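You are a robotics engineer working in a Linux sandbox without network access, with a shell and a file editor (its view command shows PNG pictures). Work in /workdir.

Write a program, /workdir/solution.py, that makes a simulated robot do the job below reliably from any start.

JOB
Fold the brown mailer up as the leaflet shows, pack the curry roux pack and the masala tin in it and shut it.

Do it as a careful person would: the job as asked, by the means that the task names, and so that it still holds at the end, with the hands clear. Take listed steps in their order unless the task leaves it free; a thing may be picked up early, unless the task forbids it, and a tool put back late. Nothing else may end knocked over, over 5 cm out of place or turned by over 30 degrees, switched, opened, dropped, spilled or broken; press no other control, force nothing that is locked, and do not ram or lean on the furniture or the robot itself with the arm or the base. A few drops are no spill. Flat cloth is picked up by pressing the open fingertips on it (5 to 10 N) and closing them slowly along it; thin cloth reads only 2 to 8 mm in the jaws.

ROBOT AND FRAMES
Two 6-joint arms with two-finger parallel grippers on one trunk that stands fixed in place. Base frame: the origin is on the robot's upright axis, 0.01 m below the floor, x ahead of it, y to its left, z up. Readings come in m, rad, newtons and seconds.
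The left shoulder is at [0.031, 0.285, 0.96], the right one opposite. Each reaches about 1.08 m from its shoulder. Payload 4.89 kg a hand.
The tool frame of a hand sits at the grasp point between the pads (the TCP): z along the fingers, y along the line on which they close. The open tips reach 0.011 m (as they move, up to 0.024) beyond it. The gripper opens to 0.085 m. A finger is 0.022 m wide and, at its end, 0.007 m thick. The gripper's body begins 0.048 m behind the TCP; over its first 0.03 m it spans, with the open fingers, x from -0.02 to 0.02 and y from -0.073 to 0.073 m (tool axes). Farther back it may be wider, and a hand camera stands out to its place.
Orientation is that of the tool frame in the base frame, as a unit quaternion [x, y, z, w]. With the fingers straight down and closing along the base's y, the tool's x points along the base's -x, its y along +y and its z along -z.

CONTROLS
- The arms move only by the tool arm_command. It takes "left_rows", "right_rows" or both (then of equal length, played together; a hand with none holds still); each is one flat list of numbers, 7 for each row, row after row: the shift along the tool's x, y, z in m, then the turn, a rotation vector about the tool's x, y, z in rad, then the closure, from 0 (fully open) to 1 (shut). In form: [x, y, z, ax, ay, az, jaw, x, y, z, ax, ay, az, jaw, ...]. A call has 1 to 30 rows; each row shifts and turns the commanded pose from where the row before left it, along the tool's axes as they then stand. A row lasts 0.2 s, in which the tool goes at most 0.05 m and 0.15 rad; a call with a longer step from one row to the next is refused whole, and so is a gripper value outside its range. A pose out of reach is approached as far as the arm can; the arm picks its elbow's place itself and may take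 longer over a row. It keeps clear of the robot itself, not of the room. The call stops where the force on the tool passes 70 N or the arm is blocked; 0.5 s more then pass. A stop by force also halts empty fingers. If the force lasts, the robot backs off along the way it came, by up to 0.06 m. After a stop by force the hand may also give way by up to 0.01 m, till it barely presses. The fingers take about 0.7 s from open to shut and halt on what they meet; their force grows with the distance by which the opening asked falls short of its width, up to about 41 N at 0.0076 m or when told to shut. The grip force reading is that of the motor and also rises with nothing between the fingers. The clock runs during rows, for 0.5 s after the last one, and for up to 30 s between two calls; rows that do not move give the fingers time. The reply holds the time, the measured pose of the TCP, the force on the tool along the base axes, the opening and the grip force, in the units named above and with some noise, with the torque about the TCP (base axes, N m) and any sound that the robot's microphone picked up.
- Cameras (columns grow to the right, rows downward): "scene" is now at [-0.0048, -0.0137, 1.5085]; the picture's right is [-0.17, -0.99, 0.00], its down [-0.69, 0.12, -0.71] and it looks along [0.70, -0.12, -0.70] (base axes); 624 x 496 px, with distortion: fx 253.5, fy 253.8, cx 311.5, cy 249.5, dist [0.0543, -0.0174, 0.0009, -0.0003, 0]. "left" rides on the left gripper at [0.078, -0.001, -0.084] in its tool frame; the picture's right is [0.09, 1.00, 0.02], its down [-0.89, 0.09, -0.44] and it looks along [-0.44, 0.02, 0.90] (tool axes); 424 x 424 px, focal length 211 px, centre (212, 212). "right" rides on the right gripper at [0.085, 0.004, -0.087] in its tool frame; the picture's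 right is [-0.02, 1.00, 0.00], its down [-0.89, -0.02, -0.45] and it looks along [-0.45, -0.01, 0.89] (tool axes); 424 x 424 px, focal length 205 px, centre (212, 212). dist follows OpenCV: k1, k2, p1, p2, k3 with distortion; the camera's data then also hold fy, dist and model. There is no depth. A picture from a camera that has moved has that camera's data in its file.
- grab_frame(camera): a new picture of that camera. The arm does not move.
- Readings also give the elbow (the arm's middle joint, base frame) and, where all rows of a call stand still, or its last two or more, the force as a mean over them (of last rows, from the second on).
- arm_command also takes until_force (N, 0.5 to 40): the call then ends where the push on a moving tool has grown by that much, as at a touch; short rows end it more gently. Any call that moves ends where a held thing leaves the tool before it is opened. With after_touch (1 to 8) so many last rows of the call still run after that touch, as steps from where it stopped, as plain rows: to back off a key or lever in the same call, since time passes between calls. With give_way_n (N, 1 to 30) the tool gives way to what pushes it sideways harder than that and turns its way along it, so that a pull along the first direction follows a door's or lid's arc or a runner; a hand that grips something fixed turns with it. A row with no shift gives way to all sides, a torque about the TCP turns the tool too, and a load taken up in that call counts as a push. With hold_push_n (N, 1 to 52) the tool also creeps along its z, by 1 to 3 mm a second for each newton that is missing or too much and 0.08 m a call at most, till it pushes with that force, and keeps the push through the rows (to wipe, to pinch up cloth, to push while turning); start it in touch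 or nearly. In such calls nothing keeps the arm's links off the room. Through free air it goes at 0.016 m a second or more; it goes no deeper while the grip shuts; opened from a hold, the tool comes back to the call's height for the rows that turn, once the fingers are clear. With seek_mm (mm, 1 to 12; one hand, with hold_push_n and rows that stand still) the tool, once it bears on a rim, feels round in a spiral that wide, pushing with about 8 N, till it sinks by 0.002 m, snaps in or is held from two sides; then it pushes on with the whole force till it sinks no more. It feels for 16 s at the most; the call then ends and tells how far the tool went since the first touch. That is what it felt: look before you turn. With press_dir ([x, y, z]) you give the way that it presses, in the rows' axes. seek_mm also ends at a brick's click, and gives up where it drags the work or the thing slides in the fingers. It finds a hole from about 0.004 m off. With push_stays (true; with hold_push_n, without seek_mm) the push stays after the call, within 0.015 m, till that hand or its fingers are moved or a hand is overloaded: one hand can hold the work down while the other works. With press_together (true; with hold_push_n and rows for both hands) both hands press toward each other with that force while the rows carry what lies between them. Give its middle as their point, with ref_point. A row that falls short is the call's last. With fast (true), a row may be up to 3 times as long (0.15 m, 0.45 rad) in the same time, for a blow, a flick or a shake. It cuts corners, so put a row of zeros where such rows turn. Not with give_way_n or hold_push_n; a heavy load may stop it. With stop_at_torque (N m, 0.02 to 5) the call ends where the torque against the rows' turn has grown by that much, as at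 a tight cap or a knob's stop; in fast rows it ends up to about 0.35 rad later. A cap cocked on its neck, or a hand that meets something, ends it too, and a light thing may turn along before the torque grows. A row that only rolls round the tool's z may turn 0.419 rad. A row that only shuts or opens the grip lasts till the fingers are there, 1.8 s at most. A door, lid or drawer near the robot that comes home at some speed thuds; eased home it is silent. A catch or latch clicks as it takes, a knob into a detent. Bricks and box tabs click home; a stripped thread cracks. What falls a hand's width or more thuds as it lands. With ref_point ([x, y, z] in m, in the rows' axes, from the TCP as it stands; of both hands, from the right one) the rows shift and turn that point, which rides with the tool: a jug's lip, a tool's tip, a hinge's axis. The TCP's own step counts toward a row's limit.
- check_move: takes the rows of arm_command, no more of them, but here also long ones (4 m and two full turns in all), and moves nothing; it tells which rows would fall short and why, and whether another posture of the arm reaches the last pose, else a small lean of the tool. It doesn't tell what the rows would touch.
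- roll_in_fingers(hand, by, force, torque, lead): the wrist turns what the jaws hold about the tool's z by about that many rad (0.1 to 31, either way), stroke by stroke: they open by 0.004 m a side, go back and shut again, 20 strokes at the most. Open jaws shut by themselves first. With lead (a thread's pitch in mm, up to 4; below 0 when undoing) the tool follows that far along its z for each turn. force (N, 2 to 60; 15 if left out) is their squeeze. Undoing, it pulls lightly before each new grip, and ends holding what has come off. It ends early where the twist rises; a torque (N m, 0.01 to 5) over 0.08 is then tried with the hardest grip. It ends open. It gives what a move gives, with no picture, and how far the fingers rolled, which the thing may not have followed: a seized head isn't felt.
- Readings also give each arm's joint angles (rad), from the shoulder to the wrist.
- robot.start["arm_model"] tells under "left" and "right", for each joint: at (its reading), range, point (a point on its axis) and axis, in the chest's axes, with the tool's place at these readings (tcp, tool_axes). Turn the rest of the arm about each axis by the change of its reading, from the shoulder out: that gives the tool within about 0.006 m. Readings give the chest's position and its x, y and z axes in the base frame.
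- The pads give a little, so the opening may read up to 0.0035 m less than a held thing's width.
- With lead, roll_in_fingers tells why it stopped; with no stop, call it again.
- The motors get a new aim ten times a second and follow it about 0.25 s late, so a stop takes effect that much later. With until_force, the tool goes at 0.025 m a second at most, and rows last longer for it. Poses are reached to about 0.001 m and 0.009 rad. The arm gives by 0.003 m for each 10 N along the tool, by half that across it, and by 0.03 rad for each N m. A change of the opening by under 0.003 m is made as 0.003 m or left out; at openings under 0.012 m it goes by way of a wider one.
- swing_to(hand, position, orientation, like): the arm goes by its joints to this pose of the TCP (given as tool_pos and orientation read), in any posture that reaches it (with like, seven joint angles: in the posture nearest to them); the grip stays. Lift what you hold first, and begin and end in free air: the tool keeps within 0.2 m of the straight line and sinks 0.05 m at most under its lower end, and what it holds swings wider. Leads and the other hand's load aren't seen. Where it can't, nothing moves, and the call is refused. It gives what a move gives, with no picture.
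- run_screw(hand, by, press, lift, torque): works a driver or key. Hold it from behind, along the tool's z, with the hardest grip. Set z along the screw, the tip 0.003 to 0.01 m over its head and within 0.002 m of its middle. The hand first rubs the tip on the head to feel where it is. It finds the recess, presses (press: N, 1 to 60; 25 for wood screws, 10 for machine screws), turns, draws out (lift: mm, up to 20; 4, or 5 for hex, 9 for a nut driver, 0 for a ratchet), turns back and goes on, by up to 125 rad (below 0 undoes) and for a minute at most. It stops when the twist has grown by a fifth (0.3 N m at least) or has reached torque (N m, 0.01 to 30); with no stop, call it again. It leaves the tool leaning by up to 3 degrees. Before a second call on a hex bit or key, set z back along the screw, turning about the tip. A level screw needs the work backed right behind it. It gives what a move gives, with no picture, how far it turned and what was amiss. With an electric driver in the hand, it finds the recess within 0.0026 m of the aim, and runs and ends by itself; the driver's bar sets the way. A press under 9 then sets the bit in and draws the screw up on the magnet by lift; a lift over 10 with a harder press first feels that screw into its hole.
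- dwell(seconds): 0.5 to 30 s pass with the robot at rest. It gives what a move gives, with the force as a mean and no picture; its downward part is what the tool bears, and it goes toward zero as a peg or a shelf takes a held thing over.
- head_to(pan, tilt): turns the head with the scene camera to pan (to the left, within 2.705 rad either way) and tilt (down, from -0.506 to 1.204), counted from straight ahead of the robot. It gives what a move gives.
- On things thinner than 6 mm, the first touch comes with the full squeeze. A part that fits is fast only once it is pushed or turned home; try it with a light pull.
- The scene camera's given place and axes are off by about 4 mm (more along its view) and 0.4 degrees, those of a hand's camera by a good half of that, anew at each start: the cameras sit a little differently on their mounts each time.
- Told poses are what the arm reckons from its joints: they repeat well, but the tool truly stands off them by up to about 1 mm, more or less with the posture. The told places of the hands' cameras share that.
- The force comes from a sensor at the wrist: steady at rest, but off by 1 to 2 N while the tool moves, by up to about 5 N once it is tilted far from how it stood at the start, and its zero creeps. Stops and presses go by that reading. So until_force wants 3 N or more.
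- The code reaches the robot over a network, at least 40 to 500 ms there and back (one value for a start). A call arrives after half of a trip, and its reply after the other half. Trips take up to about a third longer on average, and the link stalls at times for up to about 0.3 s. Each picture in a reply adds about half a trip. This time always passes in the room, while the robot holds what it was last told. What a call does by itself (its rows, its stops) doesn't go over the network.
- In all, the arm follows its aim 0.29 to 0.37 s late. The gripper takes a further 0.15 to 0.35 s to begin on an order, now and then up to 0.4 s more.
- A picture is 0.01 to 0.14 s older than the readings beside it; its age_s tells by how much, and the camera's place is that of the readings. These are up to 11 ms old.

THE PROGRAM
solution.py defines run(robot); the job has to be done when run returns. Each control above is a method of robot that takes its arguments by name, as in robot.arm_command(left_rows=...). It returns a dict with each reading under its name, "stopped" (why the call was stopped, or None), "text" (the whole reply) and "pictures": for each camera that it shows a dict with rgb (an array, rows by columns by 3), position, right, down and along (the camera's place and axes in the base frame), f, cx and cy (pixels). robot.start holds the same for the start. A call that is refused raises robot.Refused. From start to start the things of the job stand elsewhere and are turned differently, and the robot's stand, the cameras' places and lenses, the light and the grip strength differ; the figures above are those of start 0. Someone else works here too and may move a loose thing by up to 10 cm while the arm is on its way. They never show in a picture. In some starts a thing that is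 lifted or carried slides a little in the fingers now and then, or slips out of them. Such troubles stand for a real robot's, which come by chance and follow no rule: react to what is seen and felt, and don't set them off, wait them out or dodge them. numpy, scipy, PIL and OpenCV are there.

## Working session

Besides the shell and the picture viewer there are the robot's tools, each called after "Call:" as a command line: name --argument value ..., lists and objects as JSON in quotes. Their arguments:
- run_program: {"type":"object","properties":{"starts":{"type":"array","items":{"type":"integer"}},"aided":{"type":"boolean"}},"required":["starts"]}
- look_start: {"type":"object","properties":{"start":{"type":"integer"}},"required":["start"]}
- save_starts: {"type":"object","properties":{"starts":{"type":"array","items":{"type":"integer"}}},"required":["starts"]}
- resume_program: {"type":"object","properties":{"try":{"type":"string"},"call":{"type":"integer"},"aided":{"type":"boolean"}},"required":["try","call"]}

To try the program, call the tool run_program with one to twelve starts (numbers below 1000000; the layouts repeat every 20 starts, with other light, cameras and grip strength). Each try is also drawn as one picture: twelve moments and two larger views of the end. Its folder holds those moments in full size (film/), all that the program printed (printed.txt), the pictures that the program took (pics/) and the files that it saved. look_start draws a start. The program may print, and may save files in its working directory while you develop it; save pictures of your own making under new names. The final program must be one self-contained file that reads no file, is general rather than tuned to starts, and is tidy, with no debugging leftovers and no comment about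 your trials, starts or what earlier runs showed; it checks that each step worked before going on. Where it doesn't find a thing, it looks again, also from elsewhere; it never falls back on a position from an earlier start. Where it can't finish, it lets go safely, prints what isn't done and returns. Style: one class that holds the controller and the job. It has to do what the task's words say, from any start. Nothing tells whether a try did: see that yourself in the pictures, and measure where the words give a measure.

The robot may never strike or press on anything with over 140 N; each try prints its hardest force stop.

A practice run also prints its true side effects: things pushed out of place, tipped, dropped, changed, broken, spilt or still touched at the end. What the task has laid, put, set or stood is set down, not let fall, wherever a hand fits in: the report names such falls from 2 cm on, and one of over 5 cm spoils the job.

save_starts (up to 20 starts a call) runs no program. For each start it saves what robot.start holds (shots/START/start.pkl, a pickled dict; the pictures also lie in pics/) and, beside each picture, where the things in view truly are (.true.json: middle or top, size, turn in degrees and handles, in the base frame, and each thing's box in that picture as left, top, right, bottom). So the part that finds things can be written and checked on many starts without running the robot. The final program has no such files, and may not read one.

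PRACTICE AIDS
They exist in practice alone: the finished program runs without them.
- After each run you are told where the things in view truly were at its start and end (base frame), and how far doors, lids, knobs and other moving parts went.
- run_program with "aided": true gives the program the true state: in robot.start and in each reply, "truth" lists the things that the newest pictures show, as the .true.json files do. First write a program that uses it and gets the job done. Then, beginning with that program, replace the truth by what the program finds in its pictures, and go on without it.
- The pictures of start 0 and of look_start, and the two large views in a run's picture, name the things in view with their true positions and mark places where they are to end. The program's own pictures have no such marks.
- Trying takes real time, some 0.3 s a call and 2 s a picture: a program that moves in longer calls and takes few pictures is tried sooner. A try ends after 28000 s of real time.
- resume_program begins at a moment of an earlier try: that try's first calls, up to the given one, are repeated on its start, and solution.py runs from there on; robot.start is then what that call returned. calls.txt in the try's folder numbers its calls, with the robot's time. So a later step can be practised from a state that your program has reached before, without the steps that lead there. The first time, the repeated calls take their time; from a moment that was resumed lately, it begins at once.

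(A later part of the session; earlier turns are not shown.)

```bash
cd /workdir && cat solution.py | head -420
```

```text
"""Fold a roll-end mailer, pack a roux pack and a tin in it, and shut it.

Lengths are in mm and angles in degrees.  Work is planned in the mailer's
frame: U along its length, V toward its lid, W up, origin on the table under the
middle of its floor.
"""
from collections import namedtuple
from contextlib import suppress

import cv2
import numpy as np
from scipy.optimize import least_squares
from scipy.spatial.transform import Rotation

U, V, W = np.eye(3)
HANDS = ("left", "right")
SIDE = {"left": 1, "right": -1}
OTHER = {"left": "right", "right": "left"}
SHOULDER = {hand: 60 * U + 420 * SIDE[hand] * V + 960 * W for hand in HANDS}
WRIST, CAMERA = -242 * W, 82 * U - 86 * W
AHEAD, LEVEL = 800 * U + 740 * W, U + V

CARD = 3.0
WALL_V, EAR_U, SIDE_U, WING_U = 51.6, 89.9, 93.2, 82.0
HEIGHT, RIM, INNER, LID, TUCK = 63.0, 6.8, 61.5, 99.6, 57.0
MIDDLE = 40 * V
LID_HINGE = WALL_V * V + (HEIGHT + CARD / 2) * W
REACH, CLEAR, SWEEP, BITE, OVER_RIM = 920.0, 270.0, 275.0, 9.0, 95.0
TRIES = 4
PACK, TIN = "curry roux pack", "masala tin"

SIZES, THICK = {PACK: (115, 54), TIN: (56, 56)}, 18.0
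MOUNT_ERROR = {camera: share * np.array((4, 4, 6, 0.4, 0.4, 0.4))
               for camera, share in (("scene", 1), ("left", 0.55), ("right", 0.55))}

Thing = namedtuple("Thing", "top along length width")
Panel = namedtuple("Panel", "parent pivot axis corners marks outward")
View = namedtuple("View", "camera rgb position axes focal centre dist tints")
Outlook = namedtuple("Outlook", "place camera lean")

ABOVE, BESIDE = Outlook((-70, 150, 380), -U, 22), Outlook((-40, 230, 190), V, 48)
ASLANT, REVERSED = Outlook((0, 210, 290), V, 0), Outlook((0, 130, 300), -V, 30)


class Trouble(Exception):
    """A step did not come out as it should."""


def sin(angle):
    return np.sin(np.radians(angle))


def cos(angle):
    return np.cos(np.radians(angle))


def vec(*values):
    return np.array(values, float)


def unit(v):
    return np.asarray(v, float) / np.linalg.norm(v)


def heading(v):
    return np.degrees(np.arctan2(v[1], v[0]))


def wrap(angle, period=360):
    return (angle + period / 2) % period - period / 2


def turn(axis, angle):
    return Rotation.from_rotvec(unit(axis) * np.radians(angle)).as_matrix()


def tool(camera, *leans):
    """Fingers down with the camera toward `camera`, then each (way, angle) leans the wrist that way."""
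    x = unit(camera)
    axes = np.c_[x, np.cross(-W, x), -W]
    for way, angle in leans:
        axes = turn(np.cross(W, way), angle) @ axes
    return axes


def stretch(hand, points):
    """How far out, seen from above, points of the base frame are for this arm."""
    return np.linalg.norm((points - SHOULDER[hand])[..., :2], axis=-1)


def within(hand, point, axes):
    """The nearest point on the same level of the base frame at which this arm can hold its tool so."""
    wrist = point + axes @ WRIST - SHOULDER[hand]
    room = np.sqrt((REACH - 20) ** 2 - wrist[2] ** 2)
    return point - wrist * LEVEL * max(0, 1 - room / np.linalg.norm(wrist * LEVEL))


def reach(gap):
    """How far the fingertips stand beyond the TCP at this opening."""
    return np.sqrt(57.5 ** 2 - (gap / 2 - 5.5) ** 2) - 33.5


def tips(point, axes, gap=0.0, at=(0, 0)):
    """The waypoint that puts the place `at` (tool x, y) of the fingertips' end on `point`."""
    return point - axes @ vec(*at, reach(gap)), axes, gap


def against(point, normal, axes, gap=0.0):
    """The waypoint at which the fingertips just meet the face that has this point and normal."""
    half = np.abs(normal @ axes)[:2] @ (11, gap / 2 + 6)
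    return tips(point + half * normal, axes, gap)


def raised(waypoint, level):
    """The waypoint, lifted to this level if it lies lower."""
    return waypoint[0] + max(0, level - waypoint[0][2]) * W, *waypoint[1:]


def swung(hinge, flat, up, angle, radius):
    """Point and normal of a flap's outer face, folded by `angle` from `flat` toward `up`."""
    normal = flat * sin(angle) - up * cos(angle)
    return hinge + radius * (flat * cos(angle) + up * sin(angle)) + CARD / 2 * normal, normal


def panel(parent, outline):
    """A panel of the flat blank; the first two corners of its outline lie on its crease."""
    corners = np.c_[outline, np.full(len(outline), CARD / 2)]
    marks, outward = [], []
    for a, b in zip(corners, np.roll(corners, -1, 0)):
        count, normal = 1 + int(np.linalg.norm(b - a) / 7), unit(np.cross(b - a, W))
        marks += [a + (b - a) * (k + 0.5) / count for k in range(count)]
        outward += [normal * np.sign(normal @ (a - corners.mean(0)))] * count
    return Panel(parent, corners[0], np.cross(W, outward[0]), corners, np.array(marks), np.array(outward))


def blank():
    """The mailer's panels, parents first; those that come in pairs are named with the sign of their U."""
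    def mirrored(*half):
        return [(-half[0][0], half[0][1]), *half, *[(-u, v) for u, v in half[:0:-1]]]

    def strip(side, start, width, wide, narrow):
        return vec((start, -wide), (start, wide), (start + width, narrow), (start + width, -narrow)) * (side, 1)

    lid = WALL_V + HEIGHT
    tuck = lid + LID
    panels = {"floor": panel(None, mirrored((SIDE_U, -WALL_V), (SIDE_U, WALL_V))),
              "front": panel("floor", mirrored((EAR_U, -WALL_V), (EAR_U, -lid))),
              "back": panel("floor", mirrored((EAR_U, WALL_V), (EAR_U, lid))),
              "lid": panel("back", mirrored((WING_U, lid), (WING_U, tuck))),
              "tuck": panel("lid", mirrored((79, tuck), (79, 252), (73, 265), (60, tuck + TUCK)))}
    ear = vec((EAR_U, 112.6), (EAR_U, 55), (133, 55), (137, 59), (137, 97), (112, 111))
    wing = vec((WING_U, 208), (WING_U, 117), (92, 118), (105, 124), (120, 138), (137, 160), (137, 189))
    for side in (1, -1):
        panels["front ear", side] = panel("front", ear * (side, -1))
        panels["back ear", side] = panel("back", ear * (side, 1))
        panels["outer", side] = panel("floor", strip(side, SIDE_U, HEIGHT, 53, 53))
        panels["rim", side] = panel(("outer", side), strip(side, SIDE_U + HEIGHT, RIM, 49, 49))
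        panels["inner", side] = panel(("rim", side), strip(side, SIDE_U + HEIGHT + RIM, INNER, 49, 46))
        panels["wing", side] = panel("lid", wing * (side, 1))
    return panels


PANELS = blank()


def posed(origin, axes, angles):
    """Each panel's turn and shift from the flat blank into the base frame."""
    poses = {None: (axes, origin)}
    for name, part in PANELS.items():
        swing, shift = poses[part.parent]
        folded = swing @ turn(part.axis, angles[name]) if angles[name] else swing
        poses[name] = folded, shift + (swing - folded) @ part.pivot
    return poses


def project(view, points):
    """The pixels at which a camera sees points of the base frame."""
    local = (points - view.position) @ view.axes
    depth = np.maximum(local[..., 2], 0.3 * np.linalg.norm(local, axis=-1))
    x, y = local[..., 0] / depth, local[..., 1] / depth
    k1, k2, p1, p2, k3 = view.dist
    r = np.minimum(x * x + y * y, 3)
    gain = 1 + r * (k1 + r * (k2 + r * k3)) + 2 * (p1 * y + p2 * x)
    return np.stack([x * gain + p2 * r, y * gain + p1 * r], -1) * view.focal + view.centre


def sample(image, pixels):
    """The image's values at a grid of pixels, and 0 outside it."""
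    return cv2.remap(image, pixels.astype(np.float32), None, cv2.INTER_LINEAR)


def grid(centre, half, cell):
    """A level square of points round a centre."""
    steps = cell * np.arange(-(half // cell), half // cell + 1)
    return centre + steps[:, None, None] * U + steps[None, :, None] * V


def remounted(view, error):
    """The view with its camera shifted and turned along its own axes."""
    return view._replace(position=view.position + view.axes @ error[:3],
                         axes=view.axes @ Rotation.from_rotvec(error[3:], degrees=True).as_matrix())


def palette(view, centre):
    """How a camera renders the bare table's grey, and how much yellower it renders the card."""
    colours = sample(view.rgb, project(view, grid(centre, 400, 10)[35:60])).reshape(-1, 3)
    colours = colours[colours.min(1) > 0.35 * np.percentile(colours[colours.min(1) > 0], 75)]
    warmth = np.log(colours) @ (1, 0, -1)
    grey = np.median(colours[abs(warmth - np.percentile(warmth, 25)) < 0.1], axis=0)
    yellow = np.log(colours / grey) @ (0, 1, -1)
    return grey / grey.mean(), float(np.median([*yellow[yellow > 0.18], 0.35]))


def tinted(view, grey, card, edge):
    """The view in balanced colours, with a map from -1 to 1 for the card and for each thing.

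    The card's map is 0 behind the fingers, and at most 0 off the table's edge, where the floor may look like card.
    """
    rgb = view.rgb / grey
    red, yellow = np.log(rgb) @ np.float32((1, -1, 0)), np.log(rgb) @ np.float32((0, 1, -1))
    x, y = np.moveaxis((np.indices(red.shape[::-1]).T - view.centre) / view.focal, -1, 0)
    clear = (view.camera == "scene") | (y < 0.07 + 0.5 * np.maximum(0, abs(x) - 0.15))
    light = np.sqrt(rgb[..., 0] / np.percentile(rgb[..., 0][clear], 80))
    tests = {"card": [(light * yellow / card - 0.6) / 0.15, (red - 0.02) / 0.04],
             PACK: [(red - 0.5 * abs(yellow) - 0.5) / 0.1],
             TIN: [(-red - 0.14) / 0.1, (yellow - 0.14) / 0.1]}
    if edge:
        rays = np.dstack([x, y, 1 + view.dist[0] * (x * x + y * y)]) @ view.axes.T
        tests["card"].append(rays @ np.cross(edge[0] + 4 * edge[1] - view.position, np.cross(W, edge[1])) > 0)
    tints = {name: np.clip(np.min(test, axis=0), -1, 1) * (clear | (name != "card")) for name, test in tests.items()}
    return view._replace(rgb=rgb, tints=tints)


def slabs(poses):
    """The corners of each panel's two faces."""
    return [np.r_[part.corners - CARD / 2 * W, part.corners + CARD / 2 * W] @ poses[name][0].T + poses[name][1]
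            for name, part in PANELS.items()]


def silhouette(poses, shape, to_pixels):
    """The mask that the mailer covers in an image."""
    mask = np.zeros(shape, np.uint8)
    for slab in slabs(poses):
        cv2.fillConvexPoly(mask, cv2.convexHull(np.int32(16 * to_pixels(slab))), 1, shift=4)
    return mask


def cover(view, poses):
    """How well the mailer in these poses covers the card, less its blurred fringe, and nothing else."""
    mask = silhouette(poses, view.rgb.shape[:2], lambda points: project(view, points))
    return cv2.erode(view.tints["card"], np.ones((3, 3)))[mask > 0].sum()


def outline(view, poses, radius):
    """Pair points of the mailer's silhouette with the card's edges found within `radius` pixels of them.

    Returns the points on the blank by panel, and each one's outward direction and found place in the picture.
    """
    mask = silhouette(poses, view.rgb.shape[:2], lambda p: project(view, p)).astype(np.float32)
    warmth = view.rgb @ np.float32((0.5, 0.5, -1))
    steps = np.arange(-radius - 2.5, radius + 2.6, 0.5)
    marks, normals, found = {}, [], []
    for name, part in PANELS.items():
        swing, shift = poses[name]

        def seen(offset):
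            return project(view, (part.marks + offset) @ swing.T + shift)

        normal = (seen(np.cross(part.outward, W)) - seen(0))[:, ::-1] * (1, -1)
        normal /= np.linalg.norm(normal, axis=1, keepdims=True) + 1e-9
        normal *= np.sign(((seen(part.outward) - seen(0)) * normal).sum(1, keepdims=True))
        face = CARD / 2 * W * np.sign(((seen(W) - seen(0)) * normal).sum(1, keepdims=True))
        across = seen(face)[:, None] + steps[:, None] * normal[:, None]
        covered, card, warm = (sample(image, across) for image in (mask, view.tints["card"], warmth))
        drop = warm[:, 3:-5] - warm[:, 5:-3]
        likely = (card[:, :-10] > 0) & (card[:, 10:] != 0) & (warm[:, 10:] < 0.7 * warm[:, :-10])
        peaks = likely * (drop[:, 1:-1] > drop[:, :-2]) * (drop[:, 1:-1] >= drop[:, 2:]) * drop[:, 1:-1]
        rows = np.flatnonzero((peaks.max(1) > 1) & (covered[:, len(steps) // 2 + 4] < 0.1))
        best = (peaks[rows] / (1 + (steps[5:-5] / radius) ** 2)).argmax(1)
        before, peak, after = (drop[rows, best + k] for k in range(3))
        fine = 0.25 * (before - after) / (before - 2 * peak + after)
        marks[name] = (part.marks + face)[rows]
        normals.append(normal[rows])
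        found.append(across[rows, best + 5] + fine[:, None] * normal[rows])
    return marks, np.vstack(normals), np.vstack(found)


def misses(view, poses, marks, normals, found):
    """By how many pixels the silhouette's points lie outside the edges found for them."""
    points = np.vstack([part @ poses[name][0].T + poses[name][1] for name, part in marks.items()])
    return ((project(view, points) - found) * normals).sum(1)


def spotted(view, name, centre, half):
    """The things of about the right colour and size that lie on the level of `centre`, each with its misfit."""
    points = grid(centre, half, 1.5)
    masks = [np.uint8(sample(view.tints[name], project(view, points + height * W)) > 0) for height in (3, THICK)]
    for mask in masks:
        joined = cv2.morphologyEx(mask, cv2.MORPH_CLOSE, np.ones((5, 5), np.uint8))
        for contour in cv2.findContours(joined, cv2.RETR_EXTERNAL, cv2.CHAIN_APPROX_SIMPLE)[0]:
            cv2.fillConvexPoly(mask, cv2.convexHull(contour), 1)
    for contour in cv2.findContours(masks[0] & masks[1], cv2.RETR_EXTERNAL, cv2.CHAIN_APPROX_SIMPLE)[0]:
        middle, sides, angle = cv2.minAreaRect(np.float32(points[contour[:, 0, 1], contour[:, 0, 0], :2]))
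        along = turn(W, angle + 90 * (sides[1] > sides[0])) @ U
        thing = Thing(vec(*middle, centre[2] + THICK), along, max(sides), min(sides))
        misfit = np.abs(vec(thing.length, thing.width) / SIZES[name] - 1).max()
        if misfit < (0.6 if view.camera == "scene" else 0.3):
            yield misfit, thing


def table_edge(view, centre):
    """A point of the table's near edge, where its grey top ends, and the way from there onto the table."""
    cast, fits = np.abs(np.log(view.rgb[..., 0] / view.rgb[..., 2])), []
    for angle in np.arange(-30, 30, 0.5):
        points = centre + grid(0, 400, 4)[:110] @ turn(W, -angle)
        casts = sample(cast, project(view, points))
        steps = np.clip(casts[:-2] - casts[2:], 0, 0.3).mean(1)
        fits.append((steps.max(), angle, points[steps.argmax() + 1, 100], turn(W, angle) @ U))
    return max(fits)[2:]


class Packer:
    """The controller of both arms and the job."""

    def __init__(self, robot):
        self.robot = robot
        self.state = robot.start
        self.origin, self.axes = AHEAD, np.eye(3)
        self.gap = {hand: min(85.0, self.opening(hand)) for hand in HANDS}
        self.aim = {hand: self.measured(hand) for hand in HANDS}
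        self.heard = ""
        self.pressing = set()
        self.angles = dict.fromkeys(PANELS, 0.0)
        self.mounts, self.palettes = dict.fromkeys(MOUNT_ERROR, np.zeros(6)), {}
        self.views, self.edge, self.spot = [], None, AHEAD
        self.holder, self.last_seen = None, {PACK: [], TIN: []}

    # ------------------------------------------------------------------ arms

    def measured(self, hand):
        """The TCP's position and axes in the base frame."""
        return (1000 * np.array(self.state[hand + "_tool_pos"]),
                Rotation.from_quat(self.state[hand + "_orientation"]).as_matrix())

    def local(self, point, axes):
        """A pose of the base frame in the mailer's frame."""
        return (point - self.origin) @ self.axes, self.axes.T @ axes

    def eased(self, hand, point, axes, gap):
        """A waypoint in free air, drawn in as far as the arm's reach asks."""
        return self.local(within(hand, self.origin + self.axes @ point, self.axes @ axes), axes)[0], axes, gap

    def place(self, hand):
        return self.local(*self.measured(hand))[0]

    def aimed(self, hand):
        """The hand's last waypoint: position, axes and opening."""
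        return (*self.local(*self.aim[hand]), self.gap[hand])

    def opening(self, hand):
        return 1000 * self.state[hand + "_opening"]

    def holding(self, hand):
        """Whether the jaws are squeezing something that keeps them from the opening asked."""
        return self.opening(hand) - self.gap[hand] > 3.5 and self.state[hand + "_finger_force"] > 6

    def move(self, paths, step=40.0, **options):
        """Take hands through waypoints (position, axes, opening); False if the robot stopped early."""
        tracks = {hand: [self.aimed(hand)] for hand in paths}
        for k in range(max(map(len, paths.values()))):
            legs = {}
            for hand, path in paths.items():
                (p0, r0, g0), (p1, r1, g1) = tracks[hand][-1], path[min(k, len(path) - 1)]
                legs[hand] = p0, r0, g0, p1 - p0, Rotation.from_matrix(r0.T @ r1).as_rotvec(), g1 - g0
            count = 1 + int(max(max(np.linalg.norm(leg[3]) / step, np.linalg.norm(leg[4]) / 0.145)
                                for leg in legs.values()))
            for hand, (p0, r0, g0, shift, swing, widen) in legs.items():
                tracks[hand] += [(p0 + t * shift, r0 @ Rotation.from_rotvec(t * swing).as_matrix(), g0 + t * widen)
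                                 for t in np.arange(1, count + 1) / count]
        for first in range(0, len(tracks[hand]) - 1, 30):
            parts = {hand: track[first:first + 31] for hand, track in tracks.items()}
            rows = {hand + "_rows": [float(x) for (p0, r0, _), (p1, r1, gap) in zip(part, part[1:])
                                     for x in (*(p1 - p0) @ r0 / 1000, *Rotation.from_matrix(r0.T @ r1).as_rotvec(),
                                               np.clip(1 - gap / 85, 0, 1))]
                    for hand, part in parts.items()}
            self.state = self.robot.arm_command(**rows, **options)
            self.heard += self.state["text"]
            short = self.state["stopped"] or "out of reach" in self.state["text"]
            for hand, part in parts.items():
                point, axes, self.gap[hand] = part[-1]
                self.aim[hand] = self.origin + self.axes @ point, self.axes @ axes
                if short or "hold_push_n" in options:
                    self.aim[hand] = self.measured(hand)
            if self.state["stopped"] and "until_force" not in options:
                raise Trouble(f"a move was stopped: {self.state['stopped']}")
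            if short:
                return False
        return True

    def go(self, hand, *path, **options):
        return self.move({hand: path}, **options)

    def shifted(self, hand, shift, gap=None):
        """The hand's last waypoint, moved by `shift`."""
        point, axes, now = self.aimed(hand)
        return point + shift, axes, now if gap is None else gap

    def pinch(self, hand, *path):
        """Shut the fingers on a panel by way of these waypoints."""
        self.go(hand, *path)
        if self.opening(hand) < 1:
            raise Trouble("the fingers closed beside the card")

    def press(self, hand, newtons):
        """Bear down on what lies just under the fingertips, and keep that up."""
        start, down = self.place(hand), (-self.aim[hand][1][2]).tolist()
        self.go(hand, *[self.aimed(hand)] * 9, hold_push_n=newtons, push_stays=True, press_dir=down)
        self.pressing.add(hand)
        if (start - self.place(hand))[2] > 14:
            raise Trouble("the fingers found nothing to bear on")
```

View /workdir/pics/a.png

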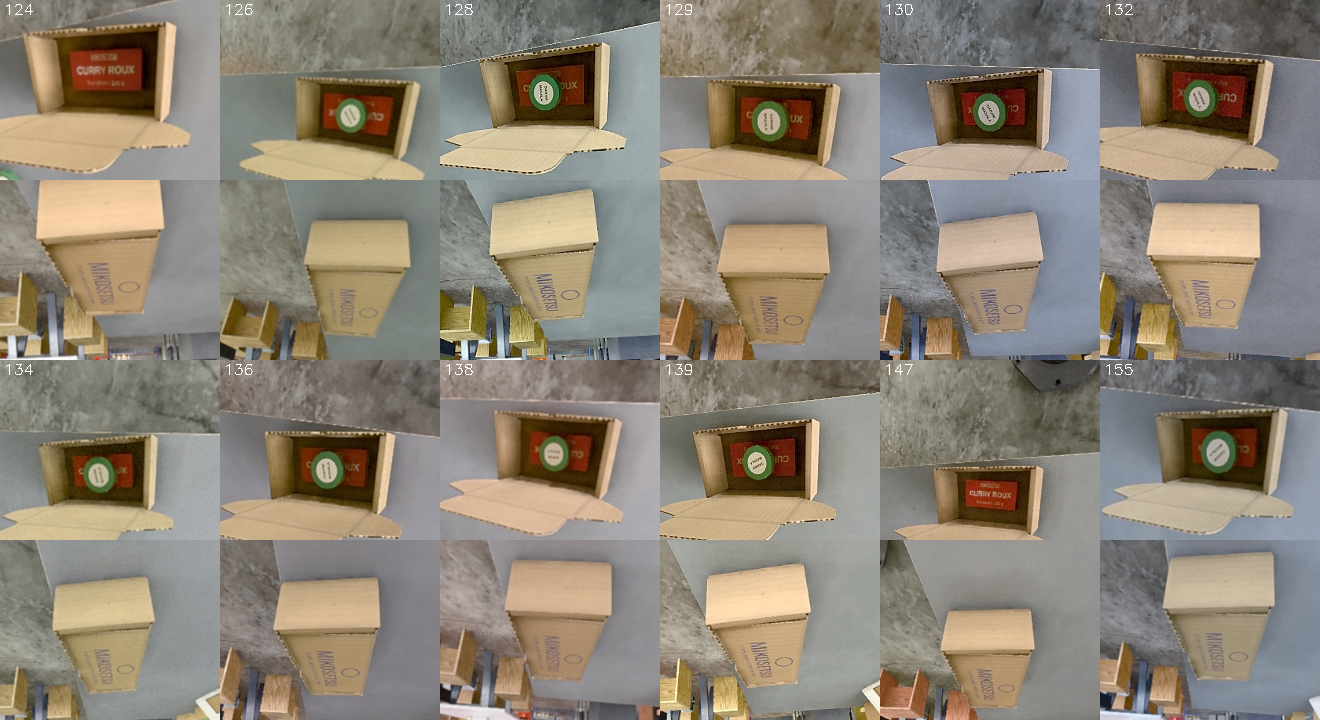

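```bash
cd /workdir && sed -n 420,800p solution.py
```

```text
            raise Trouble("the fingers found nothing to bear on")

    def wait(self, seconds):
        self.state = self.robot.dwell(seconds=seconds)
        self.heard += self.state["text"]

    def travel(self, goals, height=120.0):
        """Take hands through free air to waypoints: up to a clear height, across, and down."""
        bearing = self.pressing & set(goals)
        if bearing:
            self.pressing -= bearing
            self.move({hand: [self.shifted(hand, 30 * W)] * 2 for hand in bearing}, step=12)
            self.aim.update({hand: self.measured(hand) for hand in bearing})
        paths = {}
        for hand, goal in goals.items():
            now = self.aimed(hand)
            level = max(height, min(CLEAR, max(now[0][2], goal[0][2])))
            start, end = raised(now, level), raised(goal, level)
            first, last = (wrap(heading(self.axes @ r[:, 0]) - 180 + 20 * SIDE[hand]) for r in (start[1], end[1]))
            halfway = (start[0] + end[0]) / 2, turn(W, (last - first) / 2) @ start[1], goal[2]
            path = start, halfway, end, raised(goal, min(level, goal[0][2] + 10)), goal, goal
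            paths[hand] = [self.eased(hand, *waypoint) if waypoint[0][2] > 200 else waypoint for waypoint in path]
        self.move(paths)
        self.aim.update({hand: self.measured(hand) for hand in goals})
        astray = {hand: path[-1:] for hand, path in paths.items() if np.linalg.norm(self.place(hand) - path[-1][0]) > 1}
        if astray:
            self.move(astray)


    # ---------------------------------------------------------------- seeing

    def grab(self, *cameras):
        """New views from these cameras."""
        views = []
        for camera in cameras:
            shot = self.robot.grab_frame(camera=camera)["pictures"][camera]
            view = View(camera, cv2.GaussianBlur(np.float32(shot["rgb"]), (0, 0), 0.7) + 4,
                        1000 * vec(*shot["position"]), np.c_[shot["right"], shot["down"], shot["along"]],
                        vec(shot["f"], shot.get("fy", shot["f"])), vec(shot["cx"], shot["cy"]),
                        shot.get("dist", np.zeros(5)), None)
            if camera not in self.palettes:
                self.palettes[camera] = palette(view, self.origin)
            views.append(tinted(remounted(view, self.mounts[camera]), *self.palettes[camera], self.edge))
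        return views

    def search(self, views, radius, turns):
        """The origin and axes near the known ones at which the mailer fits best, and how much better that is."""
        cell, half, best, known = 4, 340, (-np.inf,), 0
        top = max(slab[:, 2].max() for slab in slabs(posed(0 * W, self.axes, self.angles)))
        centre = self.origin + 0.6 * max(0, top - HEIGHT / 2) * W
        cards = [sample(view.tints["card"], project(view, grid(centre, half + radius, cell))) for view in views]
        for angle in turns:
            axes = turn(W, angle) @ self.axes
            poses, scores = posed(self.origin, axes, self.angles), 0
            for view, card in zip(views, cards):
                def cast(points):
                    rays = points - view.position
                    level = view.position + rays * (centre - view.position)[2] / np.minimum(rays[:, 2:], -20)
                    return (level - centre + half)[:, 1::-1] / cell

                mask = np.float32(silhouette(poses, (2 * half // cell + 1,) * 2, cast))
                scores += cv2.matchTemplate(card, 2 * mask - cv2.dilate(mask, np.ones((9, 9))), cv2.TM_CCORR)
            place = grid(self.origin, radius, cell)[np.unravel_index(scores.argmax(), scores.shape)]
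            best = max(best, (scores.max(), place, axes), key=lambda fit: fit[0])
            known = scores[radius // cell, radius // cell] if angle == 0 else known
        return *best[1:], best[0] - known

    def refine(self, views, creases=(), height=0.0, mounts=()):
        """Fit the mailer's pose to its edges, and with it some creases, the table's height and cameras' mounts.

        Returns how many points of its silhouette then lie on an edge.
        """
        spread = vec(30, 30, height, 10, *[15] * len(creases), *[s for name in mounts for s in MOUNT_ERROR[name]])

        def state(scaled):
            change = scaled * spread
            angles = {**self.angles, **{name: self.angles[name] + d for name, d in zip(creases, change[4:])}}
            errors = dict(zip(mounts, change[4 + len(creases):].reshape(-1, 6)))
            return (self.origin + change[:3], turn(W, change[3]) @ self.axes, angles), errors

        def scene(scaled):
            mailer, errors = state(scaled)
            poses = posed(*mailer)
            return [(remounted(view, errors[view.camera]) if view.camera in errors else view, poses) for view in views]

        def residuals(scaled):
            return np.concatenate([misses(*pair, *edges) for pair, edges in zip(scene(scaled), found)])

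        scaled = np.zeros(len(spread))
        for radius in (7, 4, 2.5, 2.5):
            found = [outline(*pair, radius) for pair in scene(scaled)]
            for _ in range(2):
                weights = 1 / np.hypot(1, residuals(scaled) / (radius / 5))
                scaled = least_squares(lambda x: np.r_[weights * residuals(x), x], scaled, method="lm", ftol=0.01).x
        count = np.count_nonzero(np.abs(residuals(scaled)) < 1)
        (self.origin, self.axes, self.angles), errors = state(scaled)
        for name, error in errors.items():
            self.mounts[name] = self.mounts[name] + error
        return count

    def look(self, outlook, shift=0):
        """Views of the mailer from both hands; the right hand mirrors the left one's outlook."""
        goals, middle = {}, self.origin + self.axes @ MIDDLE + shift
        for hand in HANDS:
            mirror = vec(1, SIDE[hand], 1)
            axes = tool(outlook.camera * mirror, (V * mirror, outlook.lean))
            goals[hand] = *self.local(middle + outlook.place * mirror - axes @ CAMERA, axes), 0
        self.travel(goals, CLEAR)
        return self.grab(*HANDS)

    def fit(self, creases, radius, swing):
        """Fit the mailer's pose, its loose walls and these creases to the last views; False if it fits badly."""
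        def likelihood(angle):
            poses = posed(self.origin, self.axes, {**self.angles, name: angle})
            return sum(cover(view, poses) for view in self.views) - 0.7 * abs(angle - self.angles[name])

        locked = self.angles["inner", 1] == self.angles["inner", -1] == 90
        loose = ["lid"] if locked else [name for name in ("back", "front") if self.angles[name]]
        walls = [name for name in loose if name not in creases]
        for radius, swing, step in ((radius, swing, 4), (48, 6, 2)):
            self.origin, self.axes, _ = self.search(self.views, radius, range(-swing, swing + 1, step))
        for names in (walls, walls + creases):
            self.origin, self.axes, _ = self.search(self.views, 24, (-2, 0, 2))
            self.refine(self.views, walls)
            for name in names:
                self.angles[name] = max(range(-31, 93 if name == "lid" else 131, 3), key=likelihood)
        origin, axes, angles, fits = self.origin, self.axes, self.angles, []
        for shift in (0, 8, -8):
            self.origin, self.axes, self.angles = origin + shift * axes @ V, axes, angles
            fits.append((self.refine(self.views, walls + creases), self.origin, self.axes, self.angles))
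        count, self.origin, self.axes, self.angles = max(fits, key=lambda fit: fit[0])
        return count > 150

    def locate(self, *creases, outlook=ABOVE):
        """Look where the mailer is now, and at what angles these creases stand."""
        for shift, radius, swing in ((0, 140, 40), (70, 300, 180), (-70, 300, 180)):
            self.views = self.look(outlook, shift * U) + self.grab("scene")
            if self.fit(list(creases), radius, swing):
                return
        raise Trouble("the mailer is not to be seen")

    def moved(self):
        """Whether a new look shows the mailer elsewhere than it was taken to be."""
        origin, axes = self.origin, self.axes
        self.locate()
        return np.linalg.norm(self.origin - origin) > 8 or abs(heading(axes.T @ self.axes @ U)) > 4

    def approach(self, goals, height=120.0):
        """Travel to waypoints at the mailer, making sure on the way that it has stayed where it was."""
        self.travel({hand: raised(goal, height) for hand, goal in goals.items()}, height)
        if self.search(self.grab("scene"), 120, (-15, 0, 15))[2] > 300 and self.moved():
            raise Trouble("the mailer was moved")
        self.travel(goals, height)

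    def survey(self):
        """Find the flat blank, the table's height and near edge, and how the cameras sit on their mounts."""
        for aside in (0, 250, -250):
            self.origin, self.axes = AHEAD + aside * V - MIDDLE, np.eye(3)
            self.mounts, self.palettes = dict.fromkeys(MOUNT_ERROR, np.zeros(6)), {}
            views = self.look(ABOVE) + self.grab("scene")
            self.origin, self.axes, _ = self.search(views, 320, range(-180, 180, 5))
            if self.refine(views, height=20, mounts=MOUNT_ERROR) > 200:
                break
        else:
            raise Trouble("no flat mailer is to be seen")
        middle = self.origin + self.axes @ MIDDLE
        hand = "left" if middle[1] > 0 else "right"
        above = self.pin(hand, middle + (CARD + 16) * W, 0)
        self.travel({hand: above, OTHER[hand]: self.parked(OTHER[hand])})
        if self.go(hand, self.shifted(hand, -40 * W), step=1, until_force=3):
            raise Trouble("the table is not at the height that it seemed")
        self.origin = self.origin + (self.place(hand) - above[0] + 20) * W
        if self.moved():
            raise Trouble("the mailer was moved")
        views = self.views + self.look(ASLANT) + self.look(REVERSED)
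        self.refine(views, mounts=MOUNT_ERROR)
        self.locate()
        self.edge = table_edge(self.views[-1], self.origin)
        self.spot = vec((90 - self.inset(0 * U)) / self.edge[1][0], 0, self.origin[2])

    def sight(self, name, *cameras):
        """The things like this one that the cameras show within the arms' reach, the likeliest first."""
        found = [fit for view in self.grab(*cameras) for fit in spotted(view, name, self.spot, 750)]
        return [thing for _, thing in sorted(found, key=lambda fit: fit[0])
                if self.inset(thing.top) > 0 and min(stretch(hand, thing.top) for hand in HANDS) < REACH + 170]

    def find(self, hand, name):
        """Look for a thing from the head, then closely with this hand's camera, if need be all over its side."""
        out = SIDE[hand] * V
        guesses = [thing.top for thing in self.sight(name, "scene", hand)] + self.last_seen[name]
        for guess in guesses + [self.spot + ahead * U + aside * out for ahead in (250, 50) for aside in (150, 450)]:
            idle = {other: self.parked(other) for other in HANDS if other not in self.pressing}
            self.travel({**idle, hand: self.pin(hand, guess + 230 * W - 50 * out, 0)}, CLEAR)
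            for thing in self.sight(name, hand):
                self.last_seen[name] = [thing.top]
                return thing
        raise Trouble(f"the {name} is not to be seen")
    # --------------------------------------------------------------- folding

    def inset(self, points):
        """How far points of the base frame lie behind the table's near edge."""
        return (points - self.edge[0]) @ self.edge[1]

    def out(self, hand):
        """The way along the mailer's length toward this hand's side."""
        return U * SIDE[hand] * np.sign(self.axes[1, 0])

    def side(self, hand):
        """The sign with which the panels on this hand's side are named."""
        return int(self.out(hand)[0])

    def expect(self, angles, slack, outlook=ABOVE):
        """Let go, and see that these creases stay folded to within `slack` of their angles."""
        self.angles.update(angles)
        self.let_go()
        self.locate(*angles, outlook=outlook)
        for name, angle in angles.items():
            if self.angles[name] < angle - slack:
                raise Trouble(f"the crease {name} stands at {self.angles[name]:.0f} degrees")

    def pin(self, hand, point, lean=15):
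        """Shut fingertips just over this point of the base frame."""
        out = SIDE[hand] * V
        back = np.interp(stretch(hand, point), (REACH - 30, REACH + 120), (0, 40))
        point, axes = self.local(point + 4 * W, tool(out, (out, lean), (-U, back)))
        return against(point, W, axes)

    def parked(self, hand):
        """The waypoint at which an idle hand is out of the way."""
        return self.pin(hand, self.spot + 280 * SIDE[hand] * V + 160 * W)

    def slide(self, hand, shift):
        """Drag what lies just under the fingertips over the table."""
        self.press(hand, 15)
        self.go(hand, self.shifted(hand, 1.15 * shift @ self.axes), step=14, hold_push_n=15, push_stays=True,
                press_dir=(-self.aim[hand][1][2]).tolist())
        self.travel({hand: self.shifted(hand, 100 * W)})

    def make_room(self, hand, name):
        """Slide a thing aside if the blank would sweep it along as it is turned."""
        for _ in range(5):
            thing = self.find(hand, name)
            ahead, aside, _ = (thing.top - self.spot) * SIDE[hand]
            lack = np.sqrt(max(0, (SWEEP + thing.length / 2) ** 2 - ahead ** 2)) - aside
            if lack < 0:
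                return
            self.travel({hand: self.pin(hand, thing.top, 0)})
            self.slide(hand, min(lack + 15, 130) * SIDE[hand] * V)
        raise Trouble(f"the {name} would not slide aside")

    def shove(self, shift):
        """Slide the flat blank under a fingertip without turning it."""
        start = self.origin + self.axes @ MIDDLE + CARD * W - 30 * U
        hand = "left" if start[1] > 0 else "right"
        shift = shift * min(1, 130 / np.linalg.norm(shift))
        self.approach({hand: self.pin(hand, start), OTHER[hand]: self.parked(OTHER[hand])})
        self.slide(hand, shift)
        self.origin = self.origin + shift

    def spin(self, angle):
        """Pin the flat blank's middle with one hand and push it round by an edge with the other, for one stroke."""
        middle, sense = self.origin + self.axes @ MIDDLE, np.sign(angle)
        angles = np.linspace(0, angle + 4 * sense, 3 + int(abs(angle) / 4))
        strokes = []
        for spot in vec((195, -72, 0), (-195, 72, 0), (103, 232, 0), (145, 132, 0)) * (sense, 1, 1):
            track = np.array([middle + turn(W, a) @ self.axes @ (spot - MIDDLE) for a in angles])
            inset = self.inset(track)
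            snags = (np.minimum.accumulate(inset) < 10) & (np.gradient(inset) > 0) & (inset > -30)
            for hand in HANDS:
                count = np.cumprod(~snags & (stretch(hand, track) < REACH - 20)
                                   & (SIDE[hand] * (track - middle)[:, 1] > 50)).sum()
                strokes.append((count, hand, track[:count]))
        count, hand, track = max(strokes, key=lambda stroke: stroke[0])
        if count < 3:
            raise Trouble("the blank cannot be turned")
        self.approach({hand: self.pin(hand, track[0], 0), OTHER[hand]: self.pin(OTHER[hand], middle + CARD * W, 20)})
        self.press(OTHER[hand], 8)
        self.go(hand, self.shifted(hand, -12 * W), step=1, until_force=3)
        self.go(hand, *[self.shifted(hand, (point - track[0]) @ self.axes - 2.5 * W) for point in track], step=6)
        self.travel({hand: self.shifted(hand, 130 * W) for hand in HANDS})
        self.axes = turn(W, angles[count - 1] - 4 * sense) @ self.axes
        self.origin = middle - self.axes @ MIDDLE

    def drag(self, hand, pivot, shift, angle):
        """Slide the held mailer so that its point `pivot` moves by `shift`, turning it about that point."""
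        point, axes, gap = self.aimed(hand)
        start = self.origin + self.axes @ pivot
        frames = [(start + t * shift - turned @ pivot, turned)
                  for t in np.linspace(0, 1, 3 + int(abs(angle) / 6)) for turned in [turn(W, t * angle) @ self.axes]]
        path = [(*self.local(origin + turned @ point, turned @ axes), gap) for origin, turned in frames]
        self.go(hand, *path, step=15)
        self.origin, self.axes = frames[-1]

    def carry(self, shift, angle, pivot=MIDDLE):
        """Slide the mailer round by its standing front wall, with the hand on whose side that wall passes."""
        halfway = turn(W, angle / 2) @ self.axes
        hand = "left" if halfway[1, 1] < 0 else "right"
        axes = tool(max(U, -U, key=lambda way: (halfway @ way) @ (SIDE[hand] * V - 2 * U)), (SIDE[hand] * U, 10))
        spot = vec(25 * SIDE[hand], -WALL_V, 38)
        self.approach({hand: tips(spot - 5 * V, axes, 50), OTHER[hand]: self.parked(OTHER[hand])})
        self.pinch(hand, *[tips(spot, axes)] * 3)
        self.drag(hand, pivot, shift, angle)
        self.go(hand, self.shifted(hand, 0, 50), self.shifted(hand, 80 * W, 50))

    def bring(self, way, inset, slack):
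        """Turn the blank until `way` points at the robot, with its floor's middle this far behind the table's edge."""
        goal = self.spot + (inset - self.inset(self.spot) - MIDDLE @ way) * U
        for _ in range(14):
            angle = wrap(180 - heading(self.axes @ way))
            shift = (goal - self.origin - self.axes @ MIDDLE) * LEVEL
            if abs(angle) < slack and abs(shift[0]) < slack + 4 and abs(shift[1]) < 40:
                return
            if self.angles["front"] > 65:
                self.carry(shift, angle)
            elif np.linalg.norm(shift) > 40 or abs(angle) < slack:
                self.shove(shift)
            else:
                self.spin(angle)
            self.locate()
        raise Trouble("the blank would not slide into place")

    def hold_pose(self, hand, across, along=0.0, lean=25, near=V):
        """Shut fingertips just over the card, `across` toward the hand's own side and `along` toward the robot."""
        out = SIDE[hand] * np.cross(near, W)
        return against(across * out + along * near + (CARD + 3) * W, W, tool(out, (out, lean)))

    def under(self, near, length, angle):
        """The left fingertips beneath a wall that points at the robot and is folded up by `angle`."""
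        left = np.cross(near, W)
        across = 45 if length < HEIGHT else np.interp(angle, (90, 130), (10, -45))
        hinge = WALL_V * near + across * left + CARD / 2 * W
        axes = tool(near, (near, np.interp(angle, (60, 150), (38, 0))), (left, np.interp(angle, (50, 90), (0, 20))))
        if angle < 52:
            return tips(swung(hinge, near, W, angle, length - 2)[0] + 20 * axes[:, 2], axes, at=(-11, 0))
        radius = min(length - 11, np.interp(angle, (90, 128, 158), (196, 56, 44)))
        return against(*swung(hinge, near, W, angle, radius), axes)

    def lift_flap(self, near, length, angle, along):
        """Hold the floor down and fold the wall that hangs over the table's edge up from below."""
        point, axes, _ = self.under(near, length, -2)
        self.approach({"right": self.hold_pose("right", 0, along, near=near), "left": (point + 35 * near, axes, 0)})
        self.press("right", 30)
        self.go("left", (point + 8 * near, axes, 0))
        self.sweep(near, length, -2, angle)

    def sweep(self, near, length, first, last):
        """Follow a wall round its crease from one angle to another."""
        self.go("left", *[self.under(near, length, a) for a in np.linspace(first, last, 2 + abs(last - first) // 5)])

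    def raise_front(self):
        """Overbend the front wall and let its crease set, so that it springs back to upright."""
        self.bring(-V, 55, 9)
        self.lift_flap(-V, HEIGHT - 1, 158, -40)
        self.wait(15)
        self.sweep(-V, HEIGHT - 1, 158, 70)
        self.go("left", self.shifted("left", -15 * V))
        self.angles.update({("front ear", side): -18 for side in (1, -1)}, front=88)
        self.hold_front("right")
        self.expect({"front": 88}, 20)

    def raise_back(self):
        """Overbend the back wall by its lid; the holding hand moves out of the lid's way halfway."""
        length = HEIGHT + LID + TUCK
        self.bring(V, max(90, self.inset(710 * U)), 4)
        self.lift_flap(V, length, 90, -8)
        self.sweep(V, length, 90, 25)
        self.travel({"right": self.hold_pose("right", 145, 10, 42)}, height=50)
        self.press("right", 30)
        self.sweep(V, length, 25, 158)
        self.wait(15)
        self.sweep(V, length, 158, 70)
        self.go("left", self.shifted("left", 200 * U + 30 * W))
        self.angles.update({("back ear", side): -18 for side in (1, -1)})
        self.expect({"back": 88}, 20)

    def front_grip(self, hand, tilt=0.0, gap=0.0, up=0.0):
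        """The fingers astride the front wall, with the box tipped back by `tilt`."""
        out, pivot, swing = self.out(hand), WALL_V * V, turn(U, -tilt)
        point = pivot + swing @ (45 * out - 2 * WALL_V * V + (36 + up) * W)
        return (*tips(point, swing @ tool(out, (out, 15)))[:2], gap)
```

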